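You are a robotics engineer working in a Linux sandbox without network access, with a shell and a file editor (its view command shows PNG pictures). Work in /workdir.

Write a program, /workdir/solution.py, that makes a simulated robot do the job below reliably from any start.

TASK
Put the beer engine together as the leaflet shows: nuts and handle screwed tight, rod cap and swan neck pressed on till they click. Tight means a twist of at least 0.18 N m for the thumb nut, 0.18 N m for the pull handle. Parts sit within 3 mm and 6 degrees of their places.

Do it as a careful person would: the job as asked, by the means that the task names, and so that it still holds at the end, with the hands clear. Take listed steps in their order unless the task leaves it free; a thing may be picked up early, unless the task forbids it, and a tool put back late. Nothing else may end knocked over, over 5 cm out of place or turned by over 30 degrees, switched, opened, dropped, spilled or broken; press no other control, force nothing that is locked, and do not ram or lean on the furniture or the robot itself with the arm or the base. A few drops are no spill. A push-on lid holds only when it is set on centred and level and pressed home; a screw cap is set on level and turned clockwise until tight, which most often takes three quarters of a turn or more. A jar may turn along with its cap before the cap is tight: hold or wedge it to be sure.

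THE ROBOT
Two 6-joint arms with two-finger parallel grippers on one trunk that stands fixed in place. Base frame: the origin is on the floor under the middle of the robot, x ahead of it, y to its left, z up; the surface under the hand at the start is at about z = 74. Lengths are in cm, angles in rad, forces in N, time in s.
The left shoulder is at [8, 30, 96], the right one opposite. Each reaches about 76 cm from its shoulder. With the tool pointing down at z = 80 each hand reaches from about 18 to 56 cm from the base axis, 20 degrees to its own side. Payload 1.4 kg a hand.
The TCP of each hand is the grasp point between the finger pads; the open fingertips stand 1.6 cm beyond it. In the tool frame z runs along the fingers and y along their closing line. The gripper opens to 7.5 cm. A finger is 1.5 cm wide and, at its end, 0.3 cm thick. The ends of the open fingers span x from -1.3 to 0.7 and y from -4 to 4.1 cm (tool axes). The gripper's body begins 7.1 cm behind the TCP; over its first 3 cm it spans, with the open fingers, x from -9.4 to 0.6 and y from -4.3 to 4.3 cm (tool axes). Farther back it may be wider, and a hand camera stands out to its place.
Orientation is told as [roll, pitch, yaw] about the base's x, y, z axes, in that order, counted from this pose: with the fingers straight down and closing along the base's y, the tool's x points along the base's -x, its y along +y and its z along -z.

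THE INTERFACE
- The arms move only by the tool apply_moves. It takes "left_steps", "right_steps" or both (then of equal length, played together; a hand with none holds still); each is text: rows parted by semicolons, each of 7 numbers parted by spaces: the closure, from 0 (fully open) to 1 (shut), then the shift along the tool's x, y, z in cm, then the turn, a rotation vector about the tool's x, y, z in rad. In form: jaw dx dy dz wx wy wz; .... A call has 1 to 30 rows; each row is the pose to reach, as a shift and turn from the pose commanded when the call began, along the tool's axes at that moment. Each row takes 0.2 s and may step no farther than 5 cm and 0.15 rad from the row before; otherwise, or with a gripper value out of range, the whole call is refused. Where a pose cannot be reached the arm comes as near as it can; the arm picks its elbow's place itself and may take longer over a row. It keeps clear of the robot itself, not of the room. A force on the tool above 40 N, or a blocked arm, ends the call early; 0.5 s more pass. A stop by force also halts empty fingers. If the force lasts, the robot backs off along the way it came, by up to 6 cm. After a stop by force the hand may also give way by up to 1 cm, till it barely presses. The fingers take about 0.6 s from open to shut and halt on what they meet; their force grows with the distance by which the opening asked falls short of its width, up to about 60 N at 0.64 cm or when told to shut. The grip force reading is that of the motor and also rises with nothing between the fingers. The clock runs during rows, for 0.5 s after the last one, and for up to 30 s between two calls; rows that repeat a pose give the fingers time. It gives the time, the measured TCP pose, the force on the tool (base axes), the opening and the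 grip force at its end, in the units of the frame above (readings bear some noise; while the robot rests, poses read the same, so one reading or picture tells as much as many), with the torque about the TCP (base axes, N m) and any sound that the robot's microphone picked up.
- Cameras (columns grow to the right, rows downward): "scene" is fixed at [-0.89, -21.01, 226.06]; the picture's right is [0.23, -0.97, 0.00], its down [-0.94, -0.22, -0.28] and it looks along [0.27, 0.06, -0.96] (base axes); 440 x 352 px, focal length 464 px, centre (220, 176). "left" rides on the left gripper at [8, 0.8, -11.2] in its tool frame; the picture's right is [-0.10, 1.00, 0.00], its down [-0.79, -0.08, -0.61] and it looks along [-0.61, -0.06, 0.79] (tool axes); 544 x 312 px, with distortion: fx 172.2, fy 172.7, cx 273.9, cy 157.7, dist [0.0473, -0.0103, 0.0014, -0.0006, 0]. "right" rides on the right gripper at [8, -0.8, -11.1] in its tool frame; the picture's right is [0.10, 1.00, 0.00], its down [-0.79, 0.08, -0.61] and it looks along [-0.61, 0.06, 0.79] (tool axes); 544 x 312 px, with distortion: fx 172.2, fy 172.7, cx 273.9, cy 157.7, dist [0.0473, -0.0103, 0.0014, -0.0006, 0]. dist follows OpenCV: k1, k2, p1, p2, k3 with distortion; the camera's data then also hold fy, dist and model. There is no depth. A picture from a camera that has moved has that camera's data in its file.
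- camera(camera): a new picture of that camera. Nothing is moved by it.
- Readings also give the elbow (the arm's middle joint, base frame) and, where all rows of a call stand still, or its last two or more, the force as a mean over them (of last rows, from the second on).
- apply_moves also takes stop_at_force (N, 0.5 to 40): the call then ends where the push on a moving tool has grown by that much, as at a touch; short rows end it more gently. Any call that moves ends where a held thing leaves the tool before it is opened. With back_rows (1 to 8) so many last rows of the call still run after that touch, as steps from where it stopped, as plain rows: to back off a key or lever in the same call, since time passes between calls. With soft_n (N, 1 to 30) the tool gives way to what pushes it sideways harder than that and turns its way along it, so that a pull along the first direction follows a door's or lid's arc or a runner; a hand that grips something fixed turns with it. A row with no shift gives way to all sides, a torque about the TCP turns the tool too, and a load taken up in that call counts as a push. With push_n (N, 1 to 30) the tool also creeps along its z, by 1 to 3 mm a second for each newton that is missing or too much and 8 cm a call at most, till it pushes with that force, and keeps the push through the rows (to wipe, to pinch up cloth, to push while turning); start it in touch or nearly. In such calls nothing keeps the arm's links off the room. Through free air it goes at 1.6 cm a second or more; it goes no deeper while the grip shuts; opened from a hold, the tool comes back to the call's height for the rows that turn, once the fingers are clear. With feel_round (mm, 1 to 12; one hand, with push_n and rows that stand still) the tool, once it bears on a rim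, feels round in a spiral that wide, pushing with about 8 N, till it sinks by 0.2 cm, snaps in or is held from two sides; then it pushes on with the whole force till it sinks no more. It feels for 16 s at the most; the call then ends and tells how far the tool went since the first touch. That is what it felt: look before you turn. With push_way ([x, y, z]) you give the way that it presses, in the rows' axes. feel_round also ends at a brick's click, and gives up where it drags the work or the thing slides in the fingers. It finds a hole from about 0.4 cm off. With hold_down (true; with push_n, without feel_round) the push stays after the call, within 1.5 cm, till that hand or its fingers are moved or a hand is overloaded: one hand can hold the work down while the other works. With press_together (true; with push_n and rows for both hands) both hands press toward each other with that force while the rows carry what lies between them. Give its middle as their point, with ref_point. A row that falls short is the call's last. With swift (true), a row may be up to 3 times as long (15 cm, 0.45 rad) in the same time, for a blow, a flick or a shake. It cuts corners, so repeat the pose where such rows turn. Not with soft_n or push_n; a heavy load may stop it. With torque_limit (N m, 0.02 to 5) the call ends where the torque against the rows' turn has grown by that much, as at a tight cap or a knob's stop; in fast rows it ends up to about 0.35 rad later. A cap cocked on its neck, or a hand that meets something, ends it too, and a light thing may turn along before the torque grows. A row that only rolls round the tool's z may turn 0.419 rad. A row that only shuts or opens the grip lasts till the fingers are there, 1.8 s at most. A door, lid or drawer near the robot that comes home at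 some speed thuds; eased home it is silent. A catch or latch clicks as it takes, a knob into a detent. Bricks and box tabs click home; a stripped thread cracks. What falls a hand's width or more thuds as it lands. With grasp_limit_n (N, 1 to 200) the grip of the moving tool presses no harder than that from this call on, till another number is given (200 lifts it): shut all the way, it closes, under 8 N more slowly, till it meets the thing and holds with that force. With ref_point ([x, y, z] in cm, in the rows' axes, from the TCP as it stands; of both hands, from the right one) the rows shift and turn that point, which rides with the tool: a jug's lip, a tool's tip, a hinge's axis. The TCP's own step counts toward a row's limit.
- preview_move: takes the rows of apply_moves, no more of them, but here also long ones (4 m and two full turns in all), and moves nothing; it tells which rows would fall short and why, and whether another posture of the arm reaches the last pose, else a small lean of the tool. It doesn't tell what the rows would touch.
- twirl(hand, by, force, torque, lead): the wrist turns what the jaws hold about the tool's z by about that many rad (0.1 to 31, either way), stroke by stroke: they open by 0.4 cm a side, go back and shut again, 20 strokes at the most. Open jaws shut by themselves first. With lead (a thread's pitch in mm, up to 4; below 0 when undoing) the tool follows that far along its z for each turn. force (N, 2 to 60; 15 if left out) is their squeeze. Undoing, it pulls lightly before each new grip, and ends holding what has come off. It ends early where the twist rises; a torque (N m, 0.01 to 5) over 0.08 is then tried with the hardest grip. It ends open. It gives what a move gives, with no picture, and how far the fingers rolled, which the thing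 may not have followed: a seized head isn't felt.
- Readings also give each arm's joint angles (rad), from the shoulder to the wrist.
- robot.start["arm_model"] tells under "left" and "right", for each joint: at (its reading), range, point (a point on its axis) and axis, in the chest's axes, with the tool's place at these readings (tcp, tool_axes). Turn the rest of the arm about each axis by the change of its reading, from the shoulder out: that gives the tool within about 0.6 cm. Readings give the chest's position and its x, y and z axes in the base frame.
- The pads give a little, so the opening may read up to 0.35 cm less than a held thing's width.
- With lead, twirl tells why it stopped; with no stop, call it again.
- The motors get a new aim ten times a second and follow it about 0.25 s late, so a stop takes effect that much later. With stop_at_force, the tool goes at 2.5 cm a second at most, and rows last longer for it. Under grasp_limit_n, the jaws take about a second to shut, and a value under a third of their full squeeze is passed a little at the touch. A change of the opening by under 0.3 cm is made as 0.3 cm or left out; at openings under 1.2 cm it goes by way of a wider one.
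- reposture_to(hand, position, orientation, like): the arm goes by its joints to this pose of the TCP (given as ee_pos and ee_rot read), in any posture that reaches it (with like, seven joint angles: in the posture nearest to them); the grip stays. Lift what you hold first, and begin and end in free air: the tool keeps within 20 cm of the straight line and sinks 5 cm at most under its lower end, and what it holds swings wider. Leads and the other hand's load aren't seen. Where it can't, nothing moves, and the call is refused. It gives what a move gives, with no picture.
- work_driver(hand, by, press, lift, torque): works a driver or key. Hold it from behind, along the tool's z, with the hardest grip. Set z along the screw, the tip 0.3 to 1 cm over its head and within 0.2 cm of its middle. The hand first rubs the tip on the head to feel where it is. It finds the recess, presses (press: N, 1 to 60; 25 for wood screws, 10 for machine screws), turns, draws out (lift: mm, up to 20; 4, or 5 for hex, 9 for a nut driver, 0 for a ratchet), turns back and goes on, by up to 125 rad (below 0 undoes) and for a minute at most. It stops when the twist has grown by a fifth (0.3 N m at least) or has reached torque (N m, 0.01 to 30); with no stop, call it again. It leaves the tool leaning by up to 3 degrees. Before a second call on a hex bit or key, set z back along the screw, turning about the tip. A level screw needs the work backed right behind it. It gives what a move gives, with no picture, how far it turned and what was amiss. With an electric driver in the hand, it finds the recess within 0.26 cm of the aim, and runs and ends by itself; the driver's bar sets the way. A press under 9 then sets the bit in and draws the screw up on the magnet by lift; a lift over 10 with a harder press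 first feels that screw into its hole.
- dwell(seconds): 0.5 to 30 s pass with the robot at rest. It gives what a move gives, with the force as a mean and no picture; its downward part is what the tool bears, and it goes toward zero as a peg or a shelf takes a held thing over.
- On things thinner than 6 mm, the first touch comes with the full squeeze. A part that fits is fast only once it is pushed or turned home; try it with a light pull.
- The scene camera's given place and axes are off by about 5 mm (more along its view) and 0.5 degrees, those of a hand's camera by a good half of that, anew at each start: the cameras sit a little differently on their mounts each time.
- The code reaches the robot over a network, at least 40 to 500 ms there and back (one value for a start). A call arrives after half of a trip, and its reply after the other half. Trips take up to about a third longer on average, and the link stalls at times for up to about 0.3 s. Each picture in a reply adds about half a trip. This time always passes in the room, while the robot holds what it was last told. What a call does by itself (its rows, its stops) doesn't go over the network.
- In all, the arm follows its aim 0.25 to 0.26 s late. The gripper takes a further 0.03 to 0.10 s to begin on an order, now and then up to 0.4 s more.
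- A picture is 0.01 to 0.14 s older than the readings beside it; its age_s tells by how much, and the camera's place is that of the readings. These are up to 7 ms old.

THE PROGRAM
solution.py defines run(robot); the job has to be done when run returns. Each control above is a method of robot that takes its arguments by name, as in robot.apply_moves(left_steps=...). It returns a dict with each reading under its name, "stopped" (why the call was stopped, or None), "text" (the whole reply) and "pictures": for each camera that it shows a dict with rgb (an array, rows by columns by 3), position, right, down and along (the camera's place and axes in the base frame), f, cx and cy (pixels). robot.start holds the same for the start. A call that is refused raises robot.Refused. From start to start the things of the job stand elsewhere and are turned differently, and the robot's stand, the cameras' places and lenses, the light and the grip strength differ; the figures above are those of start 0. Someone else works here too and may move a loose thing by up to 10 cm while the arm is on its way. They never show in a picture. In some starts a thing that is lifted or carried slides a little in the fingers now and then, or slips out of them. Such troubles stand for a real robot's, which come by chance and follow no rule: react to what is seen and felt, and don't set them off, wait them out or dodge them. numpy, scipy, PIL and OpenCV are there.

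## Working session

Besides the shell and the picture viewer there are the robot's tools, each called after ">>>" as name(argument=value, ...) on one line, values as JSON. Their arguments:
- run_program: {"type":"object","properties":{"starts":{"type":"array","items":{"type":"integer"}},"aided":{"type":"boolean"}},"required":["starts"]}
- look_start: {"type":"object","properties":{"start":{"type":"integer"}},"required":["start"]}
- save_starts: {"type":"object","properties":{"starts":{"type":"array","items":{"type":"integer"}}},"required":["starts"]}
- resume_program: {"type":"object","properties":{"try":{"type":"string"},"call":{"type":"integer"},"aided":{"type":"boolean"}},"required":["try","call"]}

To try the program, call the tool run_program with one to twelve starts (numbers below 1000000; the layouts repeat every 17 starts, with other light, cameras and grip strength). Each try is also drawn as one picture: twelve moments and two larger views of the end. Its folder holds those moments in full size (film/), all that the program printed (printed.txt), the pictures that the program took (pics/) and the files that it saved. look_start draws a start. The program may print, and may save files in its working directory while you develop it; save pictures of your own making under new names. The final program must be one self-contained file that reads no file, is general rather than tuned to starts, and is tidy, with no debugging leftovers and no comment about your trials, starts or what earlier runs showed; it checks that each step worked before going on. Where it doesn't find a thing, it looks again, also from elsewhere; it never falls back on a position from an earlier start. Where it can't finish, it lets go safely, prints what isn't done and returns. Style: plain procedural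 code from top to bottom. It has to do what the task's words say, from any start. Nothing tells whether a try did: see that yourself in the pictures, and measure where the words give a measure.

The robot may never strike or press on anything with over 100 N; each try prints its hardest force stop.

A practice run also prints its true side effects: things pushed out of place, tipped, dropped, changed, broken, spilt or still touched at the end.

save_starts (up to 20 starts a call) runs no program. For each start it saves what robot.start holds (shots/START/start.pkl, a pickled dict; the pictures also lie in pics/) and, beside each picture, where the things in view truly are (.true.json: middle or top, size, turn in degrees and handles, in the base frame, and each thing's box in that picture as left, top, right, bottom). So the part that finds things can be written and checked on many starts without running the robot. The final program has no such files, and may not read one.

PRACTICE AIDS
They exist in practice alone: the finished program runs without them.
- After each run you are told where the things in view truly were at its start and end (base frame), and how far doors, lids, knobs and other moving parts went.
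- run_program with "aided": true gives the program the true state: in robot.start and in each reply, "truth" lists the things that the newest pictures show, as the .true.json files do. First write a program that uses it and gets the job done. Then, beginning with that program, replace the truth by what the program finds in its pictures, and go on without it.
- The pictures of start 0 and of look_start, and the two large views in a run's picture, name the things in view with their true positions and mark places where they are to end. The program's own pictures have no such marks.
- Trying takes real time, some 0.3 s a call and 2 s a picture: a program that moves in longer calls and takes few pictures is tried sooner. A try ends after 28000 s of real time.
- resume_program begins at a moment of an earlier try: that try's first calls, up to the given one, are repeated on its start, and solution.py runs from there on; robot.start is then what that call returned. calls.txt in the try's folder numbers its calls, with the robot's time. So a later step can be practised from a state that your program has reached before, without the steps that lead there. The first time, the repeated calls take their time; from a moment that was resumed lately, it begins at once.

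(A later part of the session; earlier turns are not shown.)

```bash
cd /workdir && cat src/70_plan.py
```

```text
# ---------------------------------------------------------------- planning moves

ROOM = shape([], unseen=box(-40, 160, -160, 160, TABLE - 40, TABLE, WOOD) + box(-30, 17.2, -46, 46, TABLE, 90.5, BLACK)
             + box(-30, 9.2, -17.2, 17.2, 88, 140, BLACK))


def scenery(*without):
    """The (shape, pose) pairs of everything on the table but the given things and what the hands hold."""
    skipped = [id(thing) for thing in without + tuple(arm.load for arm in world.arms)]
    return [(BASE, world.engine)] + [(thing.shape, thing.T) for thing in world.things if id(thing) not in skipped]


def keep_out(arm, T=None):
    """The room round an arm that the robot does not let the other arm enter."""
    body = gather(arm_body(arm, T))
    body.size += 2.2
    return [(body, np.eye(4))]


def obstacles(*without, arm=None):
    """What a move has to keep clear of; with an arm given, the other arm counts too."""
    return gather([(ROOM, np.eye(4))] + scenery(*without) + (keep_out(other(arm)) if arm else []))


def part_balls(body):
    """Balls, as x, y, z and radius, that cover a part."""
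    thin = body.flanks[body.flanks[:, 6] < 1]
    rims = np.vstack([outline(body, eye)[0] for eye in 1e3 * np.eye(3)[:2]])
    rims = rims[np.unique(np.round(rims / 0.9), axis=0, return_index=True)[1]]
    return np.vstack([np.column_stack([rims, np.full(len(rims), 0.1)]), thin[::3][:, [0, 1, 2, 6]]])


def clearance(arm, q, width, body, load=None, most=2.5):
    """How far the arm stays from the solids at each set of true joint angles."""
    tool = tool_at(arm, q)
    least = gaps(body, carry(tool, jaw_balls(arm, width)), arm.balls[:, 3], most)
    least = np.minimum(least, gaps(body, *limb_balls(arm, q), most))
    if load:
        balls = part_balls(load.shape)
        least = np.minimum(least, gaps(body, carry(tool @ load.in_hand, balls[:, :3]), balls[:, 3], most))
    return least


def ease(arm, T, width, body, wanted=0.6):
    """From 0 to 1, how well the tool can stand at each of the poses."""
    q = angles(arm, T)
    free = slack(arm, q)
    good, out = np.flatnonzero(free > 0.02), np.zeros(len(T))
    if len(good):
        gap = clearance(arm, q[good], np.broadcast_to(width, len(T))[good], body, most=wanted)
        out[good] = np.sqrt(np.minimum(free[good] / 0.25, 1) * np.clip((gap - 0.08) / (wanted - 0.08), 0, 1))
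    return out


def pace(A, B):
    """The way between poses, with turns counted as the distance that the hand's body goes."""
    way = untwist(inverse(A) @ B)
    return np.maximum(length(way[..., :3]), 25 * length(way[..., 3:]))


def way_points(arm, start, goal, extra):
    """Joint angles of the start, the goal, and poses that a way between them might pass, the extra ones near both ends."""
    poses, chance = [start, goal], np.random.default_rng(extra)
    for end in (start, goal):
        inward = unit((arm.home[:3, 3] - (20, 0, 0) - end[:3, 3]) * (1, 1, 0))
        poses += [pose(up * EZ + back * inward) @ end for up in (0, 4, 9, 16, 24) for back in (0, 6, 14) if up + back]
        poses += [end @ shift(z=-back) for back in (3, 7, 13)]
        poses += [pose(far * unit(chance.normal(0.6 * EZ + 0.4 * inward, 0.6))) @ end @ pose(axes=turn(chance.normal(0, far / 100, 3)))
                  for far in np.geomspace(2, 16, extra)]
    ends = angles(arm, np.array([start, goal]))
    for middle in [*between(start, goal, chance.uniform(0, 1, 30)), *tool_at(arm, np.linspace(*ends, 15))]:
        place = middle[:3, 3] + chance.uniform((-18, -12, 2), (2, 12, 28))
        poses.append(pose(place, turn(chance.normal(0, 0.2, 3)) @ middle[:3, :3]))
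    return angles(arm, np.array(poses + [arm.home]))


def route(arm, goal, width, efforts=3):
    """Tool poses, one for each row, along a way to the goal that keeps as clear as it can; None if there is none."""
    q = angles(arm, goal[None])
    if slack(arm, q)[0] >= 0 and clearance(arm, q, width, gather(keep_out(other(arm))))[0] >= 1:
        for extra, least, caution in ((0, 1, 0.2), (30, 1, 0.06), (70, 0.5, 0.05))[:efforts]:
            rows = clear_way(arm, way_points(arm, now(arm), goal, extra), width, least, caution)
            if rows is not None:
                return rows


def setting_out(T, start, goal):
    """Which poses on a way are so near its start that the jaws have to stay as they are."""
    return pace(T, start) < min(9, 0.6 * pace(start, goal))


def clear_way(arm, q, width, least, caution):
    """The shortest clear way through the way points, as rows; None if none is found.

    The least gap is kept if the start and the goal allow, and it grows by the caution for each centimetre away from them.
    """
    body, q = obstacles(arm=arm), np.vstack([q[:2], q[2:][slack(arm, q[2:]) > 0.02]])
    ends = tool_at(arm, q[:2])

    def room(q):
        T = tool_at(arm, q)
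        widths = np.select([setting_out(T, *ends), setting_out(T, *ends[::-1])], [arm.width, width], max(arm.width, width))
        return clearance(arm, q, widths, body, arm.load)

    def needed(T):
        away = [np.maximum(pace(T, end) - 3, 0) for end in ends]
        return np.min([np.minimum(min(gap[k], least) - 0.15 + caution * away[k], 2) for k in (0, 1)], 0)

    gap = room(q)
    q = q[gap >= needed(tool_at(arm, q))]
    poses = tool_at(arm, q)
    far = pace(np.repeat(poses, len(q), 0), np.tile(poses, (len(q), 1, 1))).reshape(len(q), -1)
    cost, legs = far + 6, {}
    while len(legs) < 900:
        total, before = dijkstra(cost, indices=1, return_predecessors=True)
        if np.isinf(total[0]):
            break
        chain = [0]
        while chain[-1] != 1:
            chain.append(before[chain[-1]])
        for i, j in sorted(zip(chain, chain[1:]), key=lambda leg: min(leg) != np.argmin(gap[:2])):
            if (i, j) not in legs:
                passed = np.linspace(q[i], q[j], int(far[i, j] / 0.9) + 3)
                legs[i, j] = tool_at(arm, passed), room(passed)
                if np.any(legs[i, j][1] < needed(legs[i, j][0])):
                    cost[i, j] = cost[j, i] = np.inf
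                    break
        else:
            return np.concatenate([paced(*legs[leg], arm.load) for leg in zip(chain, chain[1:])])


def paced(poses, gap, loaded):
    """Picks rows from closely spaced poses, the shorter the nearer they come to things."""
    step = np.clip(1.2 + 1.3 * gap[1:], 1.2, 3.2 if loaded else 4.4)
    time = np.r_[0, np.cumsum(pace(poses[:-1], poses[1:]) / step + 1e-6)]
    n = int(time[-1]) + 1
    return poses[np.unique(np.searchsorted(time, np.arange(1, n + 1) / n * time[-1] - 1e-9))]


def follow(arm, rows, width=None):
    """Runs along a route, setting the opening if given, and comes to rest; tells whether the tool got to its end."""
    rows, arm.lag = np.array([now(arm), *rows, rows[-1]]), np.zeros(6)
    changed = np.cumsum(~setting_out(rows[:-1], rows[0], rows[-1])) > 0
    send(arm, rows[1:], jaws=None if width is None else np.where(changed, 1 - width / OPEN, arm.jaw))
    resync(arm)
    return pace(now(arm), rows[-1]) < 3


def travel(arm, goal, width=None):
    """Takes the tool to a pose by a way that keeps clear, and sets the opening of an empty hand."""
    for _ in range(3):
        rows = route(arm, goal, arm.width if width is None else width)
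        if rows is not None and follow(arm, rows, width):
            return
        park(other(arm))
    raise Trouble(f"no clear way for the {arm.side} arm")


def park(arm):
    """Takes an arm out of the way, high at its own side; tells whether it is there."""
    goal = pose((26, 39 * SIDE[arm.side], 106), turn(0.4 * SIDE[arm.side] * EZ) @ turn(-0.45 * EY) @ DOWN)
    if pace(now(arm), goal) < 3:
        return True
    rows = route(arm, goal, arm.width)
    return rows is not None and follow(arm, rows)


# ---------------------------------------------------------------- planning grips

def narrow(score, check):
    """Lowers each positive score to what the check gives for its index."""
    alive = np.flatnonzero(score > 0)
    for first in range(0, len(alive), 2000):
        some = alive[first:first + 2000]
        score[some] = np.minimum(score[some], check(some))


def stands(arm, part, places, G, widths, rise, wider, thin=1, step=None):
    """For each place of the part and each grip, how well the hand can hold it there and bring it there.

    Rise is the shift by which the part leaves its place, and the jaws open by wider to let go. For a step, the hand
    should see the seat, leave room for the other to watch, be free to turn a threaded part, and press with a short lever
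    on its weak wrist. Gives the scores, the tool poses and the shifts by which the open hand backs off, each for the part's
    best spin.
    """
    spins = part.kind.spins[::thin] if len(part.kind.spins) > 2 else part.kind.spins
    grid = (len(places), len(G), len(spins))
    tools = (places[:, None, None] @ spins @ G[:, None]).reshape(-1, 4, 4)
    place, grip, _ = np.unravel_index(np.arange(len(tools)), grid)
    shut, wide, around = widths[grip], np.minimum(widths[grip] + wider, OPEN), obstacles(part)
    corners = [(0, 0, 1.4), (-9, 4, -7), (-9, -4, -7), arm.mount[:3, 3], (0, 0, -16)]
    score = 1.0 * (carry(tools, corners)[..., 2].min(1) > TABLE)
    narrow(score, lambda i: ease(arm, tools[i], wide[i], around))
    score = np.minimum.accumulate([np.roll(score.reshape(grid), k, 2) for k in range(step.sweep if step else 1)]).mean(0).ravel()
    for share in np.linspace(1, 0, int(length(rise) / 1.5) + 1, endpoint=False):
        narrow(score, lambda i: ease(arm, pose(share * rise) @ tools[i], shut[i], around))

    def backing(i, way):
        backed = pose(way[i]) @ tools[i]
        local = carry(inverse(places[place[i]]) @ backed, jaw_balls(arm, wide[i]))
        return ease(arm, backed, wide[i], around) * (gaps(part.shape, local, arm.balls[:, 3], 0.2) > 0.12)

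    backs = np.stack([-3.5 * tools[:, :3, 2], 3.5 * unit(EZ - 0.4 * tools[:, :3, 2])])
    ways = np.stack([score, 0.95 * score])
    for scores, back in zip(ways, backs):
        for share in (1, 0.25, 0.6):
            narrow(scores, lambda i: backing(i, share * back))
    roomy = 1.05 * ways.max(0)
    narrow(roomy, lambda i: roomy[i] * (0.95 + 0.05 * np.clip(slack(arm, angles(arm, tools[i])), 0, 1)))
    loose = [(thing.shape, thing.T) for thing in world.things if thing.kind and not thing.placed and thing is not part]
    if loose:
        narrow(roomy, lambda i: roomy[i] * (0.6 + 0.2 * clearance(arm, angles(arm, tools[i]), wide[i], gather(loose), most=2)))
    if step:
        _, down, depth = (inverse(tools @ arm.mount) @ places[0])[:, :3, 3].T
        roomy /= np.maximum(np.arctan2(-down, depth) / 0.7, 1) ** 2
        roomy *= 1 - 0.8 * np.maximum(SIDE[arm.side] * tools[:, 1, 2], 0) ** 2
    if step and (step.pressed or step.tight) and rise[2] > 1:
        narrow(roomy, lambda i: roomy[i] / np.maximum(100 * length(wind_up(arm, angles(arm, tools[i]), EZ)), 0.6) ** 2)
    best = roomy.reshape(grid).argmax(2) + grid[2] * np.arange(grid[0] * grid[1]).reshape(grid[:2])
    return roomy[best], tools[best], backs[ways.argmax(0)[best], best]


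def seat_stands(arm, part, step, G, widths):
    """Like stands, for each way in which the part may lean as it comes to its seat."""
    seats = world.engine @ step.seat @ step.leans
    score, tools, backs = (np.concatenate(column) for column in zip(*(
        stands(arm, part, seat[None], G, widths, (step.entries[0] + 1.5) * way_out(step), step.wider, 1, step)
        for seat in seats)))
    askew = length(untwist((step.leans[:, None] @ part.kind.spins).reshape(-1, 4, 4))[:, 3:]).reshape(len(seats), -1)
    return score * (1 - askew.min(1, keepdims=True) / (25 * DEG)), tools, backs


def way_out(step):
    return (world.engine @ step.seat)[:3, 2]


def free_spots(part):
    """Places on the table, left, middle and right, with the most room for putting a part down."""
    body, spots = gather(scenery(part)), []
    for y in (24, 0, -24):
        grid = np.array([(x, y + dy, TABLE + 1.5) for x in range(31, 50, 2) for dy in range(-12, 13, 2)])
        room = gaps(body, grid[:, None], 0, 12) - length(part.kind.span[:2]) / 2
        best = np.argmax(np.minimum(room, 5) - 0.08 * length(grid[:, :2] - (39, y)))
        if room[best] > 1:
            spots.append((*grid[best, :2], TABLE))
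    return spots


def table_places(part, rests):
    """The poses in which a part may be put down, and how steady each is."""
    kind, places, steady = part.kind, [], []
    for spot in free_spots(part):
        for number, rest in enumerate(rests):
            upright = len(kind.spins) > 2 and abs(rest[2, 2]) > 0.99
            for yaw in ROUND[::72 if upright else 4]:
                places.append(pose(spot) @ yaw @ pose(-(rest @ pose(kind.middle))[:3, 3] * (1, 1, 0)) @ rest)
                steady.append(0.5 if number else 1)
    if not places:
        raise Trouble(f"no room to put the {part.name} down")
    return np.array(places), np.array(steady)[:, None]


def best_move(part, step, swivel):
    """The next move of a part toward its seat: straight there, or to a spot where it can be gripped anew.

    The hand comes to the part askew by the swivel, and the part turns into line as the jaws shut.
    """
    options, values = [], {}
    for arm in world.arms:
        G, widths, worth = grips(part.kind, arm)
        for failed in part.failures:
            worth = worth * (1 - 0.6 * (failed.arm is arm) * np.exp(-(pace(G, failed.G) / 6) ** 2))
        askew = inverse(part.T) @ turned(part.T @ G, pose((part.T @ G @ shift(z=0.7))[:, :3, 3]), swivel)
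        take = [column[0] for column in stands(arm, part, part.T[None], askew, widths, part.lift, 1.4)]
        outward = pose(1.5 * unit((part.T - arm.home)[:3, 3] + 24 * EX) * (1, 1, 0))
        take[0] *= np.where(slack(arm, angles(arm, outward @ pose(part.lift) @ take[1])) > 0, 1, 0.4) * (1 - 1.5 * abs(swivel))
        score, tools, backs = seat_stands(arm, part, step, G, widths)
        values[arm.side] = take, (score * worth).max(0), worth
        score = score * worth * take[0]
        best = np.unravel_index(score.argmax(), score.shape)
        options.append((score[best], arm, best[1], tools[best], backs[best], True))
    ideal = max(seated.max() for _, seated, _ in values.values())
    if max(option[0] for option in options) < 0.35 * ideal:
        options += detours(part, values)
    score, arm, grip, tool, back, final = max(options, key=lambda option: option[0])
    take, (G, widths, _) = values[arm.side][0], grips(part.kind, arm)
    return SimpleNamespace(arm=arm, width=widths[grip], take=take[1][grip], approach=take[2][grip], easy=take[0][grip] > 0.5,
                           place=tool @ inverse(G[grip]), G=G[grip], back=back, final=final, score=score)


def plan_move(part, step):
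    """The best next move of a part. One that is hard to get at and lies loose may be taken askew."""
    moves = [best_move(part, step, 0)]
    for swivel in (0.15, 0.27, 0.38):
        if not any(move.easy for move in moves) and len(part.kind.spins) <= 2 and length(part.lift) < 2.6:
            moves += [best_move(part, step, swivel), best_move(part, step, -swivel)]
    move = max(moves, key=lambda move: move.score)
    if move.score <= 0:
        raise Trouble(f"no grip brings the {part.name} to its place")
    return move


def detours(part, values):
    """For each arm, the best move to a spot on the table from where one or two more moves reach the seat."""
    (places, steady), tables = table_places(part, part.kind.rests), []
    for arm in world.arms:
        (take, seated, worth), (G, widths, _) = values[arm.side], grips(part.kind, arm)
        chosen = [np.argsort(-score)[:80] for score in (take[0] * worth, seated)]
        chosen += [np.random.default_rng(2).permutation(np.flatnonzero(fair))[:70] for fair in (worth > 0.5, seated > 0.1)]
        chosen = np.unique(np.concatenate(chosen))
        score, tools, backs = stands(arm, part, places, G[chosen], widths[chosen], 2.5 * EZ, 1.2, 3)
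        tables.append((arm, chosen, score * steady, tools, backs))
    onward = np.max([(score * values[arm.side][1][chosen]).max(1) for arm, chosen, score, _, _ in tables], 0)
    further = [(score * (score * onward[:, None]).max(0) * values[arm.side][2][chosen]).max(1)
               for arm, chosen, score, _, _ in tables]
    onward, options = np.maximum(onward, 0.4 * np.max(further, 0)), []
    for arm, chosen, score, tools, backs in tables:
        take, _, worth = values[arm.side]
        total = 0.5 * score * onward[:, None] * np.sqrt(take[0] * worth)[chosen]
        best = np.unravel_index(total.argmax(), total.shape)
        options.append((total[best], arm, chosen[best[1]], tools[best], backs[best], False))
    return options


# ---------------------------------------------------------------- planning looks

def viewpoints(arm, focus, ranges, heights, body, rolls=(0,)):
    """Tool poses that keep clear and show the focus beside the fingers, and the camera's places in them."""
    around, up, far, aside, below, roll = (a.ravel() for a in np.meshgrid(
        np.arange(-120, 121, 12) * DEG, np.array(heights) * DEG, ranges, np.array([-40, -20, 0, 20, 40]) * DEG,
        np.array([12, 28]) * DEG, np.array(rolls) * DEG))
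    eyes = focus - far[:, None] * np.stack([np.cos(around) * np.cos(up), np.sin(around) * np.cos(up), -np.sin(up)], 1)
    tools = spin(EZ, around + aside) @ spin(EY, up - below - 53 * DEG) @ pose(axes=DOWN) @ spin(EZ, roll)
    tools[:, :3, 3] = eyes - tools[:, :3, :3] @ arm.mount[:3, 3]
    u, v, depth = carry(inverse(tools @ arm.mount), [focus])[:, 0].T
    q = angles(arm, tools)
    good = np.flatnonzero((np.abs(u) < 1.05 * depth) & (v > -0.65 * depth) & (v < -0.1 * depth) & (slack(arm, q) > 0.08))
    good = good[clearance(arm, q[good], OPEN, body, most=2.5) >= 2.4] if len(good) else good
    return tools[good], eyes[good]


def opaque(placed):
    """The solids of (shape, pose) pairs that cannot be seen through."""
    body = gather(placed)
    return subset(body, body.colour != GLASS)


def cover(view, *without):
    """The solids that may hide things in a view."""
    loads = [(arm.load.shape, now(arm) @ arm.load.in_hand) for arm in world.arms
             if arm.load and not any(arm.load is thing for thing in without)]
    return opaque(view.hands + loads + scenery(*without)[any(thing is BASE for thing in without):])


def landmark(view, *without):
    """The base and the parts that sit firm on it, as the solids that may hide them in a view and as one shape."""
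    parts = [thing for thing in world.things if thing.placed and thing.name in FIRM and not any(thing is w for w in without)]
    return cover(view, BASE, *parts), merge([(BASE, np.eye(4))] + [(p.shape, inverse(world.engine) @ p.T) for p in parts])


def in_picture(arm, tools, points):
    """For each tool pose, which of the points the hand's camera shows beside the fingers."""
    u, v, depth = np.moveaxis(carry(inverse(tools @ arm.mount), points), -1, 0)
    return (np.abs(u) < 1.4 * depth) & (v > -0.8 * depth) & (v < 0.05 * depth)


def post_watcher(arm, part, places, worker_poses):
    """Takes an arm to where its camera sees the foot of a part, at each of its places, from the working hand's side."""
    worker = other(arm)
    working = [solid for tool in worker_poses for solid in keep_out(worker, tool)] + [(part.shape, T) for T in places]
    edges = part.shape.edges[:, :3]
    foot = edges[(edges[:, 2] < edges[:, 2].min() + 2.6) | (length(edges[:, :2]) > 5)]
    points = carry(places, foot[::len(foot) // 40 + 1])
    focus = points.mean((0, 1))
    tools, eyes = viewpoints(arm, focus, (15, 19, 24, 30, 37, 44, 52), (8, 20, 33, 48),
                             gather([(obstacles(part), np.eye(4))] + working))
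    eyes, index = np.unique(eyes.round(3), axis=0, return_inverse=True)
    worth = (0.1 + length(np.cross(unit(focus - eyes), unit(focus - (worker_poses[0] @ worker.mount)[:3, 3]))) ** 2)
    for spots, tool in zip(points, worker_poses):
        hiding = opaque(scenery(part) + arm_body(worker, tool))
        worth *= np.array([0.1 + np.mean(first_hits(hiding, eye, spots).min(0) > 0.97) for eye in eyes]) ** 2
    worth = (worth / length(focus - eyes))[index.ravel()] * (1 - 0.002 * np.minimum(pace(tools, now(arm)), 100))
    worth *= in_picture(arm, tools, points.reshape(-1, 3)).mean(1) ** 2
    worth *= 0.05 + np.minimum(in_picture(arm, tools, carry(world.engine, BASE.edges[::20, :3])).mean(1), 0.6)
    for best in np.argsort(-worth)[:30:6]:
        rows = route(arm, tools[best], OPEN, 2)
        if rows is not None and follow(arm, rows, OPEN):
            return
    raise Trouble(f"no view of the {part.name} from the side")
```

```bash
cd /workdir && cat src/78_survey.py src/88_steps.py src/90_main.py
```

```text
# ---------------------------------------------------------------- surveying the table

def new_thing(name, body, T, sunk=0):
    """A thing on the table. A part comes free by its lift, and may lean by about so many radians."""
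    return SimpleNamespace(name=name, shape=body, T=T, kind=KINDS.get(name), placed=False, sure=True, failures=[], doubts=0,
                           merit=0, lift=(sunk + 2.5) * EZ, lean=0.025 if sunk else 0.008)


@contextmanager
def keeping_above(near, far):
    """Keeps all moves above what may stand unseen on the table, up to these heights on its near and its far part."""
    room = shape([], unseen=box(15, 100, -90, 90, -1, near, GLASS) + box(66, 100, -90, 90, -1, far, GLASS))
    world.things.insert(0, new_thing("unseen things", room, shift(z=TABLE)))
    try:
        yield
    finally:
        world.things.pop(0)


def picture_from(arm, tools):
    """A list with a picture from the first of the tool poses that the arm finds a way to, or an empty one."""
    for tool in tools:
        rows = route(arm, tool, OPEN, 2)
        if rows is not None:
            follow(arm, rows, OPEN)
            return [look(arm)]
    return []


def table_views(arm):
    """Pictures that together show all of the arm's half of the table from near by."""
    cells = np.array([(x, SIDE[arm.side] * y, TABLE) for x in range(21, 80, 5) for y in range(0, 68, 5)])
    foci = cells[world.chance.permutation(len(cells))[:12]]
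    tools, eyes = (np.concatenate(column) for column in zip(*(
        viewpoints(arm, focus, (27, 31, 36, 44), (45, 60, 74, 88), obstacles(arm=arm)) for focus in foci)))
    shown = in_picture(arm, tools, cells) * (30 / length(eyes[:, None] - cells)) ** 3
    views, covered = [], np.zeros(len(cells))
    for _ in range(7):
        gain = (1 - np.exp(-shown)) @ np.exp(-1.5 * covered) * (1 - 0.002 * pace(tools, now(arm)))
        views += picture_from(arm, tools[np.argsort(-gain)[:24:6]])
        covered += shown[pace(tools, now(arm)).argmin()]
        shown[length(eyes - (now(arm) @ arm.mount)[:3, 3]) < 7] = 0
    return views


def close_views(part):
    """Pictures of a part from near by and from several sides."""
    focus = centre_of(part)[:3, 3]
    arm, views = world.arms[int(focus[1] < 0)], []
    park(other(arm))
    tools, eyes = viewpoints(arm, focus, (16, 20, 25, 32, 42), (20, 35, 50, 65), obstacles(arm=arm))
    hiding, around = opaque(scenery(part)), focus + (2 + part.kind.span.max() / 2) * DIRECTIONS
    worth = np.array([0.1 + (first_hits(hiding, eye, focus[None], 0.4).min() > 0.95) for eye in eyes])
    worth *= in_picture(arm, tools, around).mean(1) ** 4 / length(eyes - focus) ** 2
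    for _ in range(3):
        views += picture_from(arm, tools[np.argsort(-worth)[:24:6]])
        worth *= length(unit(eyes - focus) - unit((now(arm) @ arm.mount)[:3, 3] - focus))
    return views


def survey(pictures_of):
    """Takes pictures with each arm in turn, keeping above anything that may stand on the table."""
    with keeping_above(22, 27):
        views = [view for arm in world.arms if park(other(arm)) for view in pictures_of(arm)]
        park(world.arms[-1])
    return views


def learn_from(views):
    """Calibrates the arms by views, and puts each view where it was truly taken from."""
    for view in views * 2:
        sight_engine(view)
        calibrate()
    for view in views:
        arm = view.arm
        view.tool = tool_at(arm, joints(arm.side, view.read) + arm.offsets)
        view.T, view.hands[0] = view.tool @ arm.mount, (view.hands[0][0], view.tool)
        locate(view, CAMERA_PLAY)


def find_large(views, name, body):
    """The best fit of a large thing that stands on the table."""
    thing = new_thing(name, body, None)
    return examine(views, thing, guesses(views, thing)[:4], (0.7, 0.7, 0, 0, 0, 0.04))[0]


def rank(views, part, poses):
    """Puts a part at the best fit near the poses, and notes whether another way of lying fits nearly as well."""
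    fits = examine(views, part, poses)
    for found in fits:
        found.merit *= 1 if found.T[2, :3] @ part.kind.rests[0, 2, :3] > 0.95 else 0.8
    best = max(fits, key=lambda found: found.merit)
    axes = slice(2 if len(part.kind.spins) > 1 else 0, 3)
    rivals = [found.merit for found in fits if np.abs(found.T - best.T)[:3, axes].max() > 0.4]
    part.T, part.merit, part.sure = best.T, best.merit, best.merit > 1.25 * max(rivals + [0.18])
    return fits


def look_closer(part, fits):
    """Checks the places of the fits from near by, till one of them clearly shows the part."""
    middles, best = carry(np.array([found.T for found in fits]), [part.kind.middle]), (0, part.T)
    height = part.kind.span.max() + 1 if len(fits) > 1 else 0
    for i in peaks(np.array([found.merit for found in fits]), middles, 5, 3):
        part.T = fits[i].T
        with keeping_above(height, height):
            views = close_views(part)
        read_colours(views, part)
        grid = TABLE_GRID[length((TABLE_GRID - middles[i])[:, :2]) < 5]
        if views and len(grid):
            rank(views, part, [part.T, *guesses(views, part, np.repeat(grid, 8, 0))])
            best = max(best, (part.merit, part.T), key=lambda entry: entry[0])
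        if best[0] > 0.24:
            break
    (part.merit, part.T), part.sure = best, best[0] > 0.15


def find_moved(views, part):
    """Finds anew the other loose parts that no longer show where they were."""
    for thing in world.things:
        if thing.merit and not thing.placed and thing is not part and examine(views, thing, [thing.T])[0].score < 0.55 * thing.merit:
            last = thing.T
            read_colours(views, thing)
            rank(views, thing, [last, *guesses(views, thing)])
            thing.T = thing.T if thing.sure else last


def find_things(views):
    """Finds the table, what stands on it, and the parts."""
    read_colours(views)
    world.table = find_table(views)
    read_colours(views)
    for name, body, held in HOLDERS:
        found = find_large(views, name, merge([(body, np.eye(4))] + [(KINDS[part].shape, at) for part, at, _ in held]))
        if found.score < 0.2:
            raise Trouble(f"the {name} is not in sight")
        world.things.append(new_thing(name, body, found.T))
        world.things += [new_thing(part, KINDS[part].shape, found.T @ at, sunk) for part, at, sunk in held]
    for name, shown, room in BYSTANDERS:
        found = find_large(views, name, shown)
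        if found.score > 0.2:
            world.things.append(new_thing(name, room, found.T))
    loose = []
    for name in LOOSE_PARTS:
        if len(loose) in (0, 4, 9):
            read_colours(views)
        part = new_thing(name, KINDS[name].shape, None)
        loose.append((part, rank(views, part, guesses(views, part))))
        world.things.append(part)
    for part, fits in loose:
        if not part.sure:
            look_closer(part, fits)


def get_bearings():
    """Finds the engine, calibrates the arms by it, and finds all the other things."""
    world.engine, world.things, world.table = shift(z=-TABLE), [], table_top((17, -76), (100, 76))
    world.errors, world.doubt, world.sightings = np.zeros(36), np.eye(36), {}
    for arm in world.arms:
        glide(arm, shift(z=max(102 - arm.read[2, 3], 0)) @ now(arm), 3)
    views = survey(table_views)
    for arm in world.arms:
        find_mount(arm, [view for view in views if view.arm is arm])
    read_colours(views)
    world.engine = world.guess = find_large(views, "engine", BASE).T
    views += survey(lambda arm: engine_views(arm, 4, (24, 30, 37, 45, 53), (30, 42, 55, 68)))
    learn_from(views)
    if min(sum(seer is arm for seer, _, _ in world.sightings.values()) for arm in world.arms) < 4:
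        raise Trouble("the engine is not in sight")
    find_things(views)
    for arm in world.arms:
        park(other(arm))
        learn_from(engine_views(arm, 3, (22, 30, 40, 50), (10, 20)))


# ---------------------------------------------------------------- the leaflet's steps

def new_step(name, seat, entries, home=0.25, finish=release, fasten=None, wider=0.7, on=None, mate=None, guided=-9,
             leans=np.eye(4)[None], tight=False):
    """A step puts a part on its seat, a pose in the engine frame, coming in along the seat's z.

    Entries are the distances from the seat at which it has to find a hole or a peg, and it is home when
    it is that near. Where it goes onto another part, the mate is the point of that part which it meets,
    and which guides it down to the given distance. A tight part may need a firm push all the way.
    """
    return SimpleNamespace(name=name, seat=seat, entries=entries, home=home, finish=finish, fasten=fasten, wider=wider,
                           on=on, mate=mate, guided=guided, leans=leans, tight=tight, pressed=finish is press,
                           sweep=16 if finish is start_thread else 1)


def hinged(*degrees):
    """Leans about a part's near edge."""
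    return shift(y=-2.8) @ spin(EX, np.array(degrees) * DEG) @ shift(y=2.8)


STEPS = [
    new_step("sealing ring", shift(z=2.07), [0.45], 0.3, hook, tamp, wider=0.9,
             leans=ROUND[::4] @ shift(0, -0.2, 1.45) @ spin(EX, 7 * DEG)),
    new_step("inlet poppet", shift(z=2.5), [1.02], wider=0.6),
    new_step("pump cylinder", shift(z=2.57), [0.95], wider=0.8),
    new_step("piston", shift(z=3.78), [6.3], 0.35, wider=0.8, on="pump cylinder", mate=(0, 0, 7.5), tight=True),
    new_step("cylinder head", shift(z=9.76), [6.0, 2.49], wider=0.8),
    new_step("thumb nut", shift(0, STUD, 11.31), [1.3], 0.95, start_thread, screw_loosely),
    new_step("thumb nut", shift(0, -STUD, 11.31), [1.3], 0.95, start_thread, screw_pair),
    new_step("gland bush", shift(z=10.32), [5.48, 3.18, 0.98], on="piston", mate=(0, 0, 11), guided=1.8, tight=True),
    new_step("rocker arm", shift(POST, 0, 13.56), [2.35], 0.3),
    new_step("rod cap", shift(z=14.62), [1.2], 0.8, press, on="piston", mate=(0, 0, 11.9)),
    new_step("pivot pin", shift(POST, 2.39, 14.74) @ SIDEWAYS, [4.45], tight=True),
    new_step("drip catcher", shift(TRAY, 0, 2.07), [0.62], leans=hinged(0, 5, 10, 15, 20)),
    new_step("swan neck", shift(OUTLET, 0, 10.76), [1.57], 0.3, press, aim_spout, wider=0.8,
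             on="cylinder head", mate=(OUTLET, 0, 2.5)),
    new_step("pump clip", shift(POST, 0, 15.91), [2.78, 1.14], 0.35, on="rocker arm", mate=(0, 0, 3.5),
             leans=np.concatenate([hinged(0, 3) @ spin(EZ, yaw * DEG) for yaw in (-3, 0, 3)])),
    new_step("pull handle", shift(POST, 0, 17.12), [1.57], 1.0, start_thread, screw_tight, on="rocker arm", mate=(0, 0, 5)),
]


# ---------------------------------------------------------------- the job

def fetch(part, step):
    """Takes a part in a grip that can bring it to its seat, putting it down and gripping it anew where needed."""
    for _ in range(4):
        calibrate()
        move = plan_move(part, step)
        part.failures.append(move)
        take(part, move)
        part.failures.pop()
        if move.final:
            return
        put_down(part, move)
    raise Trouble(f"no grip brings the {part.name} to its place")


def is_home(step, found):
    """Whether a fit shows a part on its seat. The ring may lean round the boss, as the cylinder pushes it down."""
    off = inverse(world.engine @ step.seat) @ found.T
    leaning = step.fasten is tamp and length(off[:2, 3]) < 0.25 and off[2, 3] < 1.15
    askew = length(untwist(off @ KINDS[step.name].spins)[:, 3:]).min()
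    deep = -0.38 < off[2, 3] < (step.home + 0.03 if step.tight else 0.38)
    return found.score > 0.1 and (leaning or deep and length(off[:2, 3]) < 0.5 and askew < 9 * DEG)


def find_at_seat(part, step):
    """The best fit, in pictures from near by, of a part that is on its seat or stuck on its way there."""
    part.T = world.engine @ step.seat
    views = [view for view, _ in seat_sights(close_views(part), part)]
    read_colours(views, part)
    places = pose(np.outer(np.arange(0, step.entries[0] + 0.8, 0.6), way_out(step))) @ part.T
    straight_on, askew = (examine(views, part, places, (0.12, 0.12, 0.2, lean, lean, 0.04))[0] for lean in (0.02, 0.12))
    return askew if askew.score > straight_on.score + 0.06 else straight_on


def find_again(part, step):
    """Looks for a part that no hand holds: at its seat if it was last near there, and then all over the table."""
    calibrate()
    last, seat, part.placed = part.T, world.engine @ step.seat, False
    found = find_at_seat(part, step) if length((last - seat)[:3, 3]) < step.entries[0] + 3 else SimpleNamespace(merit=0)
    if found.merit < 0.25:
        views = survey(table_views)
        learn_from(views)
        read_colours(views)
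        find_moved(views, part)
        read_colours(views, part)
        look_closer(part, rank(views, part, [*guesses(views, part)] + [last] * (not found.merit)))
        if part.sure and part.merit > 1.3 * found.merit:
            if length((part.T - last)[:3, 3]) > 1.5:
                part.failures, part.lift, part.doubts = [], 2.5 * EZ, 0
            return
    if found.merit < 0.1:
        part.T = last
        raise Trouble(f"the {part.name} is not in sight")
    off = inverse(seat) @ found.T
    caught = length(off[:2, 3]) < 0.6 and off[2, 3] < 1.2 and (off[2, 2] > np.cos(9 * DEG) or step.fasten is tamp)
    part.placed = (caught and part.doubts < 2 if step.fasten else is_home(step, found)) and world.clicked >= step.pressed
    part.T, part.sure, part.lift, part.lean = found.T, True, (step.entries[0] + 1.5 - off[2, 3]) * way_out(step), 0.04


def recover(part, step):
    """After a mishap, draws the hands back. A part that sits well in the hand gets a second try; any other is looked for."""
    for arm in world.arms:
        if arm.load and world.clicked:
            let_go(arm, part.move, step.wider)
        free_hand(arm)
    if any(arm.load for arm in world.arms):
        part.failures.append(part.move)
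        if sum(move is part.move for move in part.failures) > part.sure:
            lay_aside(part, part.move)
            look_closer(part, [SimpleNamespace(T=part.T, merit=1)])
    else:
        for arm in world.arms:
            park(arm)
        find_again(part, step)


def carry_out(step, part):
    """Does one step of the leaflet and checks it, with several attempts."""
    part.seat, step.support, world.clicked = step.seat, named(step.on), False
    for attempt in range(9):
        try:
            if attempt or not part.sure:
                recover(part, step)
            if not part.placed:
                if not any(arm.load for arm in world.arms):
                    fetch(part, step)
                bring(part, step, part.move)
                insert(part, step, part.move)
                step.finish(part, step, part.move)
                part.placed, part.T = True, part.T if step.fasten else world.engine @ step.seat
            if step.fasten:
                step.fasten(part)
            if not is_home(step, check_seat(part)):
                raise Trouble(f"the {part.name} is not on its seat")
            part.T = world.engine @ step.seat
            return
        except MISHAPS as trouble:
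            print(f"{step.name}: {trouble}")
    raise Trouble(f"the {step.name} could not be fitted")


def clear_hands():
    """Puts down whatever is still held and takes both arms away."""
    for action in (free_hand, lambda arm: arm.load and lay_aside(arm.load, arm.load.move), park):
        for arm in world.arms:
            try:
                action(arm)
            except MISHAPS as trouble:
                print(f"clearing the hands: {trouble}")


def begin(robot):
    """Sets up the arms' records and surveys the table, again from elsewhere if something is not found."""
    world.robot, world.chance = robot, np.random.default_rng(0)
    world.arms = [new_arm(side, robot.start) for side in ("left", "right")]
    for _ in range(3):
        try:
            return get_bearings()
        except MISHAPS as trouble:
            print(f"survey: {trouble}")
    raise Trouble("the things were not found")


def run(robot):
    steps = list(STEPS)
    try:
        begin(robot)
        while steps:
            carry_out(steps[0], next(thing for thing in world.things if thing.name == steps[0].name and not thing.placed))
            steps.pop(0)
        print("The beer engine is put together.")
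    except Trouble as trouble:
        print(f"Stopped, as {trouble}. Not fitted: {', '.join(step.name for step in steps)}.")
    clear_hands()
```

```bash
cd /workdir && cat src/50_hand.py src/60_robot.py
```

```text
# ---------------------------------------------------------------- the hands

OPEN = 7.5
LOWEST = np.array([-2.0, -1.53, 0.42, -1.53, -1.53, -2.05])
HIGHEST = np.array([2.0, 2.05, 3.0, 1.53, 1.53, 2.05])
LIMBS = {1: [(0, 0, z, 4.2) for z in (9, 15, 21, 26)],
         2: [(-4, 0, 2, 4)] + [(-6, 0, z, 3.8) for z in (6, 11, 16, 20.5, 24.5)],
         3: [(0, 0, 3, 3.6), (0, 0, 7.4, 3.2), (-3.5, 0, 7.4, 3.3), (-7, 0, 7.4, 3.3)]}


def finger_section(z):
    """Front, back and thickness of a finger at this place along the tool's z."""
    levels = (-7, -5, -4, -2, -0.8, 1.55)
    return (np.interp(z, levels, (0.65, 0.65, 0.65, 0.65, 0.65, 0.47)),
            np.interp(z, levels, (-9.4, -5.5, -4.37, -3.1, -2.32, -0.59)),
            np.interp(z, levels, (2.3, 2.29, 1.86, 1.0, 0.61, 0.36)))


def finger_room(z):
    """Like finger_section, for the room that a finger needs, which is more than shows of it."""
    levels = (-6.3, -5.3, -4.7, -4, -3.25, -2.6, -1.6, 0.3, 1.55)
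    return (np.interp(z, levels, (1.0, 1.0, 1.0, 0.9, 0.8, 0.8, 0.68, 0.65, 0.5)),
            np.interp(z, levels, (-9.4, -9.3, -7.8, -6.4, -5.2, -4.5, -3.5, -1.8, -0.7)),
            np.interp(z, levels, (2.5, 2.5, 2.45, 1.9, 1.7, 1.6, 0.85, 0.5, 0.36)))


def hand_balls(mount):
    """Balls that fill a hand, as x, y, z, radius and the side that they go to when the jaws open."""
    rows, z = [], 1.4
    while z > -6.3:
        front, back, thick = finger_room(z)
        r = thick / 2
        spots = np.linspace(back + 1.15 * r, front - r, int((front - back - thick) / (1.4 * r)) + 2)
        rows += [(x, side * r, z, r, side) for x in spots for side in (-1, 1)]
        z -= 1.25 * r
    rows += [(x, y, -8.05, 1.85, 0) for x in np.linspace(-7.8, -0.7, 5) for y in np.linspace(-2.9, 2.9, 4)]
    rows += [(-4.4, 0, z, 3.3, 0) for z in (-12, -15, -18)]
    housing = carry(mount @ shift(z=-1.3), 1.3 * np.array(list(np.ndindex(2, 2, 2))) - 0.65)
    rows += [(*spot, 0.65, 0) for spot in housing]
    rows += [(*spot, 0.8, 0) for spot in np.linspace(housing.mean(0), (-2, 0, -13), 7)[1:5]]
    return np.array(rows)


def hand_solids(width, mount):
    solids = box(-9.4, 0.65, -4.4, 4.4, -6, -10, BLACK) + disc(3, -20, -10, BLACK, shift(-4.4))
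    levels = (1.6, 0.8, 0, -1, -2, -3, -4, -5, -6)
    for side in (-1, 1):
        for z0, z1 in zip(levels, levels[1:]):
            front, back, thick = finger_section(z1)
            solids += box(back, front, side * width / 2, side * (width / 2 + thick), z0, z1, BLACK)
    camera = mount @ shift(z=-1.3)
    return solids + box(-1.1, 1.1, -1.1, 1.1, -1.1, 1.1, BLACK, camera) + pipe([camera[:3, 3], (-2, 0, -13)], 0.5, BLACK)


def finger_shape(width):
    """The edges of the fingers that the hand's own camera sees."""
    marks = []
    for side in (-1, 1):
        outer = [(x, side * (width / 2 + thick), z) for x, thick, z in
                 ((0.47, 0.36, 1.55), (0.65, 0.61, -0.8), (0.65, 1.0, -2), (0.65, 2.29, -5))]
        inner = [(x, side * (width / 2 + thick), z) for x, thick, z in
                 ((-4.37, 0, -4), (-2.47, 0, -1), (-0.59, 0, 1.55), (0.47, 0, 1.55), (0.74, 0.22, -5))]
        marks += [line(a, b) for chain in (outer, inner) for a, b in zip(chain, chain[1:])]
        marks.append(line((-1.2, side * width / 2, -5.89), (0.4, side * width / 2, -5.89)))
    return shape([], marks, box(-1, 0, -1, 1, -14, -13, BLACK))


def jaw_balls(arm, width):
    """The hand's balls in the tool's frame, for one or many openings."""
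    return arm.balls[:, :3] + np.multiply.outer(np.asarray(width) / 2, arm.balls[:, 4:] * EY)


def limb_balls(arm, q):
    frames = links(arm.side, q)
    centres = [carry(arm.stand @ frames[k], np.array(rows)[:, :3]) for k, rows in LIMBS.items()]
    return np.concatenate(centres, -2), np.array([row[3] for rows in LIMBS.values() for row in rows])


def pad_points(deepest):
    """Points on a finger's inner face, from its tip back to this place along the tool's z."""
    return np.array([(x, 0, z) for z in np.arange(1.45, deepest, -0.12)
                     for x in np.arange(finger_section(z)[0] - 0.1, finger_section(z)[1] + 0.1, -0.12)])


def grips(kind, arm):
    """The ways to hold a kind of part: tool poses in the part's frame, widths and worth."""
    if arm.side in kind.grips:
        return kind.grips[arm.side]
    pad = pad_points(-2)
    tilts = spin(EY, -np.r_[-180:20:10, 20:70:5, 70:180:10] * DEG) @ pose(axes=DOWN)
    hands = (tilts[:, None] @ pose([(0.2, 0, -0.7), (0.1, 0, -1.15)])).reshape(-1, 4, 4)
    found = []
    for closing, width, worth, points in kind.sites:
        frames = pose(axes=[upright_to(sign * closing) for sign in (1, -1)]) @ SIDEWAYS
        if closing[2] == 0:
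            frames = spin(EZ, np.arctan2(-closing[0], closing[1]) + np.array([0, np.pi]))
        frames = frames[:1] if len(kind.spins) > 2 else frames
        G = (pose(points)[:, None, None] @ frames[:, None] @ hands).reshape(-1, 4, 4)
        G = G[gaps(kind.shape, carry(G, jaw_balls(arm, width + 0.3)), arm.balls[:, 3], 0.2) > 0.03]
        errors = pose([(x, 0, z) for x, z in ((-0.2, 0), (0.2, 0), (0, 0.2), (0.2, 0.2), (-0.2, 0.2))])
        fingers = carry(G[:, None] @ errors, jaw_balls(arm, width + 0.3)).reshape(-1, len(arm.balls), 3)
        safe = (gaps(kind.shape, fingers, arm.balls[:, 3], 0.2) > 0.03).reshape(len(G), len(errors))
        worth, hold = worth * 0.7 ** np.sum(~safe, 1), np.ones(len(G))
        for side in (-1, 1):
            spots = carry(G, pad + side * width / 2 * EY)
            touch = gaps(kind.shape, spots.reshape(-1, 1, 3), 0, 0.1).reshape(len(G), len(pad)) < 0.025
            count = touch.sum(1) + 1e-6
            spread = touch @ np.sum(pad ** 2, 1) / count - np.sum((touch @ pad / count[:, None]) ** 2, 1)
            hold = np.minimum(hold, (count > 5) * np.sqrt(np.sqrt(np.abs(spread)) / 0.45))
        found.append((G[hold > 0], np.full(np.sum(hold > 0), width), (worth * hold)[hold > 0]))
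    kind.grips[arm.side] = [np.concatenate(column) for column in zip(*found)]
    return kind.grips[arm.side]


# ---------------------------------------------------------------- the robot

STIFFNESS = np.array([350, 330, 300, 12, 12, 12])
# Under a push, the links bend by this share of the joints' give, which the readings do not show.
FLEX = np.array([0.3, 0.3, 0.5, 0.065, 0.1, 0.05])
world = SimpleNamespace()


class Trouble(Exception):
    """A step did not go as planned."""


# The numerical searches raise the other two where they are left with nothing to choose from.
MISHAPS = (Trouble, ValueError, IndexError)


def new_arm(side, start):
    """An arm's record. Its true joints are the read ones plus offsets, and its true base is the stand."""
    read = read_pose(start, side)
    told = inverse(read) @ prepare(start["pictures"][side]).T
    return SimpleNamespace(side=side, read=read, home=read, aim=read, lag=np.zeros(6), jaw=0.0, width=OPEN, load=None,
                           synced=9, bearing=0, bent=0, way_back=None, told=told, mount=told, offsets=np.zeros(6),
                           base=np.eye(4), stand=np.eye(4), balls=hand_balls(told))


def read_pose(reply, side):
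    return pose(reply[side + "_ee_pos"], Rotation.from_euler("xyz", reply[side + "_ee_rot"]).as_matrix() @ DOWN)


def other(arm):
    return world.arms[arm.side == "left"]


def angles(arm, T):
    """The true joint angles that put the tool at true poses."""
    return joints(arm.side, inverse(arm.stand) @ T)


def tool_at(arm, q):
    return arm.stand @ links(arm.side, q)[-1]


def now(arm):
    """The true pose of the tool."""
    return tool_at(arm, joints(arm.side, arm.read) + arm.offsets - arm.bent)


def slack(arm, q):
    """How far true joint angles are from the ends of their ranges; negative out of reach. A stretched elbow counts less."""
    q = q - arm.offsets
    return np.nan_to_num(np.minimum((q - LOWEST) * (1, 1, 0.45, 1, 1, 1), HIGHEST - q).min(-1), nan=-1)


def miss(A, B):
    """The shift and turn, in base axes, that take the pose A to B."""
    return np.r_[B[:3, 3] - A[:3, 3], Rotation.from_matrix(B[:3, :3] @ A[:3, :3].T).as_rotvec()]


def call(name, **arguments):
    try:
        reply = getattr(world.robot, name)(**arguments)
    except world.robot.Refused as refusal:
        raise Trouble(f"the robot refused: {refusal}")
    for sound in re.findall("snap|click|pop", reply.get("text", "").partition("heard:")[2]):
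        world.clicked = sound != "pop"
    for arm in world.arms:
        if arm.side + "_ee_pos" in reply:
            arm.read, arm.width = read_pose(reply, arm.side), reply[arm.side + "_width"]
            arm.force, arm.torque = np.array(reply[arm.side + "_force"]), np.array(reply[arm.side + "_torque"])
    return reply


def play_rows(arm, aims, jaws=None, **options):
    """Runs the commanded pose through the aims, and the jaws through their closures if given; gives the last reply."""
    chain = np.concatenate([arm.aim[None], aims])
    steps = untwist(inverse(chain[:-1]) @ chain[1:])
    counts = np.maximum(length(steps[:, :3]) / 4.9, length(steps[:, 3:]) / 0.147).astype(int) + 1
    aims = np.concatenate([between(A, B, np.arange(1, n + 1) / n) for A, B, n in zip(chain, chain[1:], counts)])
    jaws = np.repeat(np.broadcast_to(arm.jaw if jaws is None else jaws, len(counts)), counts)
    for batch in np.array_split(np.arange(len(aims)), (len(aims) + 29) // 30):
        rows = np.column_stack([jaws[batch], untwist(inverse(arm.aim) @ aims[batch])])
        text = "; ".join(" ".join(f"{v:.5f}" for v in row) for row in rows)
        reply = call("apply_moves", **{arm.side + "_steps": text}, **options)
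        arm.aim, arm.jaw = aims[batch[-1]], jaws[batch[-1]]
        if reply["stopped"] or "out of reach" in reply["text"] or gave_out(arm):
            arm.aim, arm.lag, arm.synced, arm.bearing, arm.bent = arm.read, np.zeros(6), 0, 0, 0
            if reply["stopped"] and not ("torque_limit" in options and "torque" in reply["stopped"]):
                raise Trouble(f"the {arm.side} arm {reply['stopped']}")
            break
    return reply


def wind_up(arm, q, force):
    """How far the soft joints must be told beyond their angles to give a force at the tool."""
    frames = links(arm.side, q)
    axes = np.stack([frame[:, :3, :3] @ axis for frame, axis in zip(frames, JOINT_AXES)], 1)
    levers = (frames[-1][:, None, :3, 3] - np.stack([frame[:, :3, 3] for frame in frames[:-1]], 1)) / 100
    return np.sum(axes * np.cross(levers, np.reshape(force, (-1, 1, 3))), -1) / STIFFNESS


def gave_out(arm):
    """Whether the hand is turned far from its aim with no force to explain it. The robot has then dropped that aim."""
    return length(miss(arm.aim, arm.read)[3:]) > 0.3 + length(wind_up(arm, joints(arm.side, arm.read[None]), arm.force)[0])


def softness(arm, way):
    """How far the joints let the tool fall short for each newton that it pushes along the way, and the most they stand."""
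    q = angles(arm, now(arm))[None]
    give = wind_up(arm, q, way)
    return (tool_at(arm, q + give) - tool_at(arm, q))[0, :3, 3] @ way, 0.37 / np.abs(give).max()


def send(arm, poses, force=(0, 0, 0), **options):
    """Runs the tool through true poses, a row for each, bearing on what it touches with the force."""
    q = angles(arm, np.reshape(poses, (-1, 4, 4))) - arm.offsets
    if np.isnan(q).any():
        raise Trouble(f"the {arm.side} arm cannot reach")
    bent = FLEX * wind_up(arm, q, force)
    q += bent + wind_up(arm, q, force + (arm.load.kind.weight if arm.load else 0) * EZ)
    arm.bearing, arm.bent = length(np.reshape(force, (-1, 3))[-1]), bent[-1]
    aims = links(arm.side, q)[-1]
    return play_rows(arm, pose(aims[:, :3, 3] + arm.lag[:3], turn(arm.lag[3:]) @ aims[:, :3, :3]), **options)


def resync(arm):
    """With the tool at rest in free air, learns anew where the robot was told to go after a stop."""
    if arm.synced < 4:
        arm.synced += 1
        arm.aim = between(arm.aim, arm.read, 1 / arm.synced)


def straight(A, B, step):
    """Poses on the straight way from A to B, at most the step apart."""
    way = miss(A, B)
    n = int(max(length(way[:3]), 15 * length(way[3:])) / step) + 1
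    return between(A, B, np.arange(1, n + 1) / n)


def glide(arm, T, step=1.5, **options):
    return send(arm, straight(now(arm), T, step), **options)


def learn_lag(arm, T, gain):
    """Notes by how much the tool came to rest off the pose, to make up for it in the moves that follow."""
    most = np.repeat([1.2, 0.04], 3)
    arm.lag = np.clip(arm.lag + gain * miss(now(arm), T), -most, most)


def settle(arm, T, within=0.06, rounds=2):
    """Takes up the joints' friction and sag until the readings put the tool at the pose."""
    for _ in range(rounds):
        error = miss(now(arm), T)
        if length(error[:3]) < within and length(error[3:]) < within / 8:
            break
        learn_lag(arm, T, 0.7)
        send(arm, T)


def set_jaws(arm, width, **options):
    arm.jaw = float(np.clip(1 - width / OPEN, 0, 1))
    return play_rows(arm, arm.aim[None], **options)


def arm_body(arm, T=None):
    """The solids of a hand and of its arm, with the tool at T or where it stands."""
    T = now(arm) if T is None else T
    limbs = [s for c, r in zip(*limb_balls(arm, angles(arm, T))) for s in disc(r, -0.8 * r, 0.8 * r, BLACK, pose(c))]
    return [(shape([], unseen=hand_solids(arm.width, arm.told)), T), (shape([], unseen=limbs), np.eye(4))]


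def look(arm, picture=None):
    """A new picture of the hand's camera, at its calibrated place."""
    view = prepare(picture or call("camera", camera=arm.side)["pictures"][arm.side])
    arm.read = view.read = view.T @ inverse(arm.told)
    view.arm, view.tool = arm, now(arm)
    view.T = view.tool @ arm.mount
    view.hands = arm_body(arm)[:1] + arm_body(other(arm))
    return view
```

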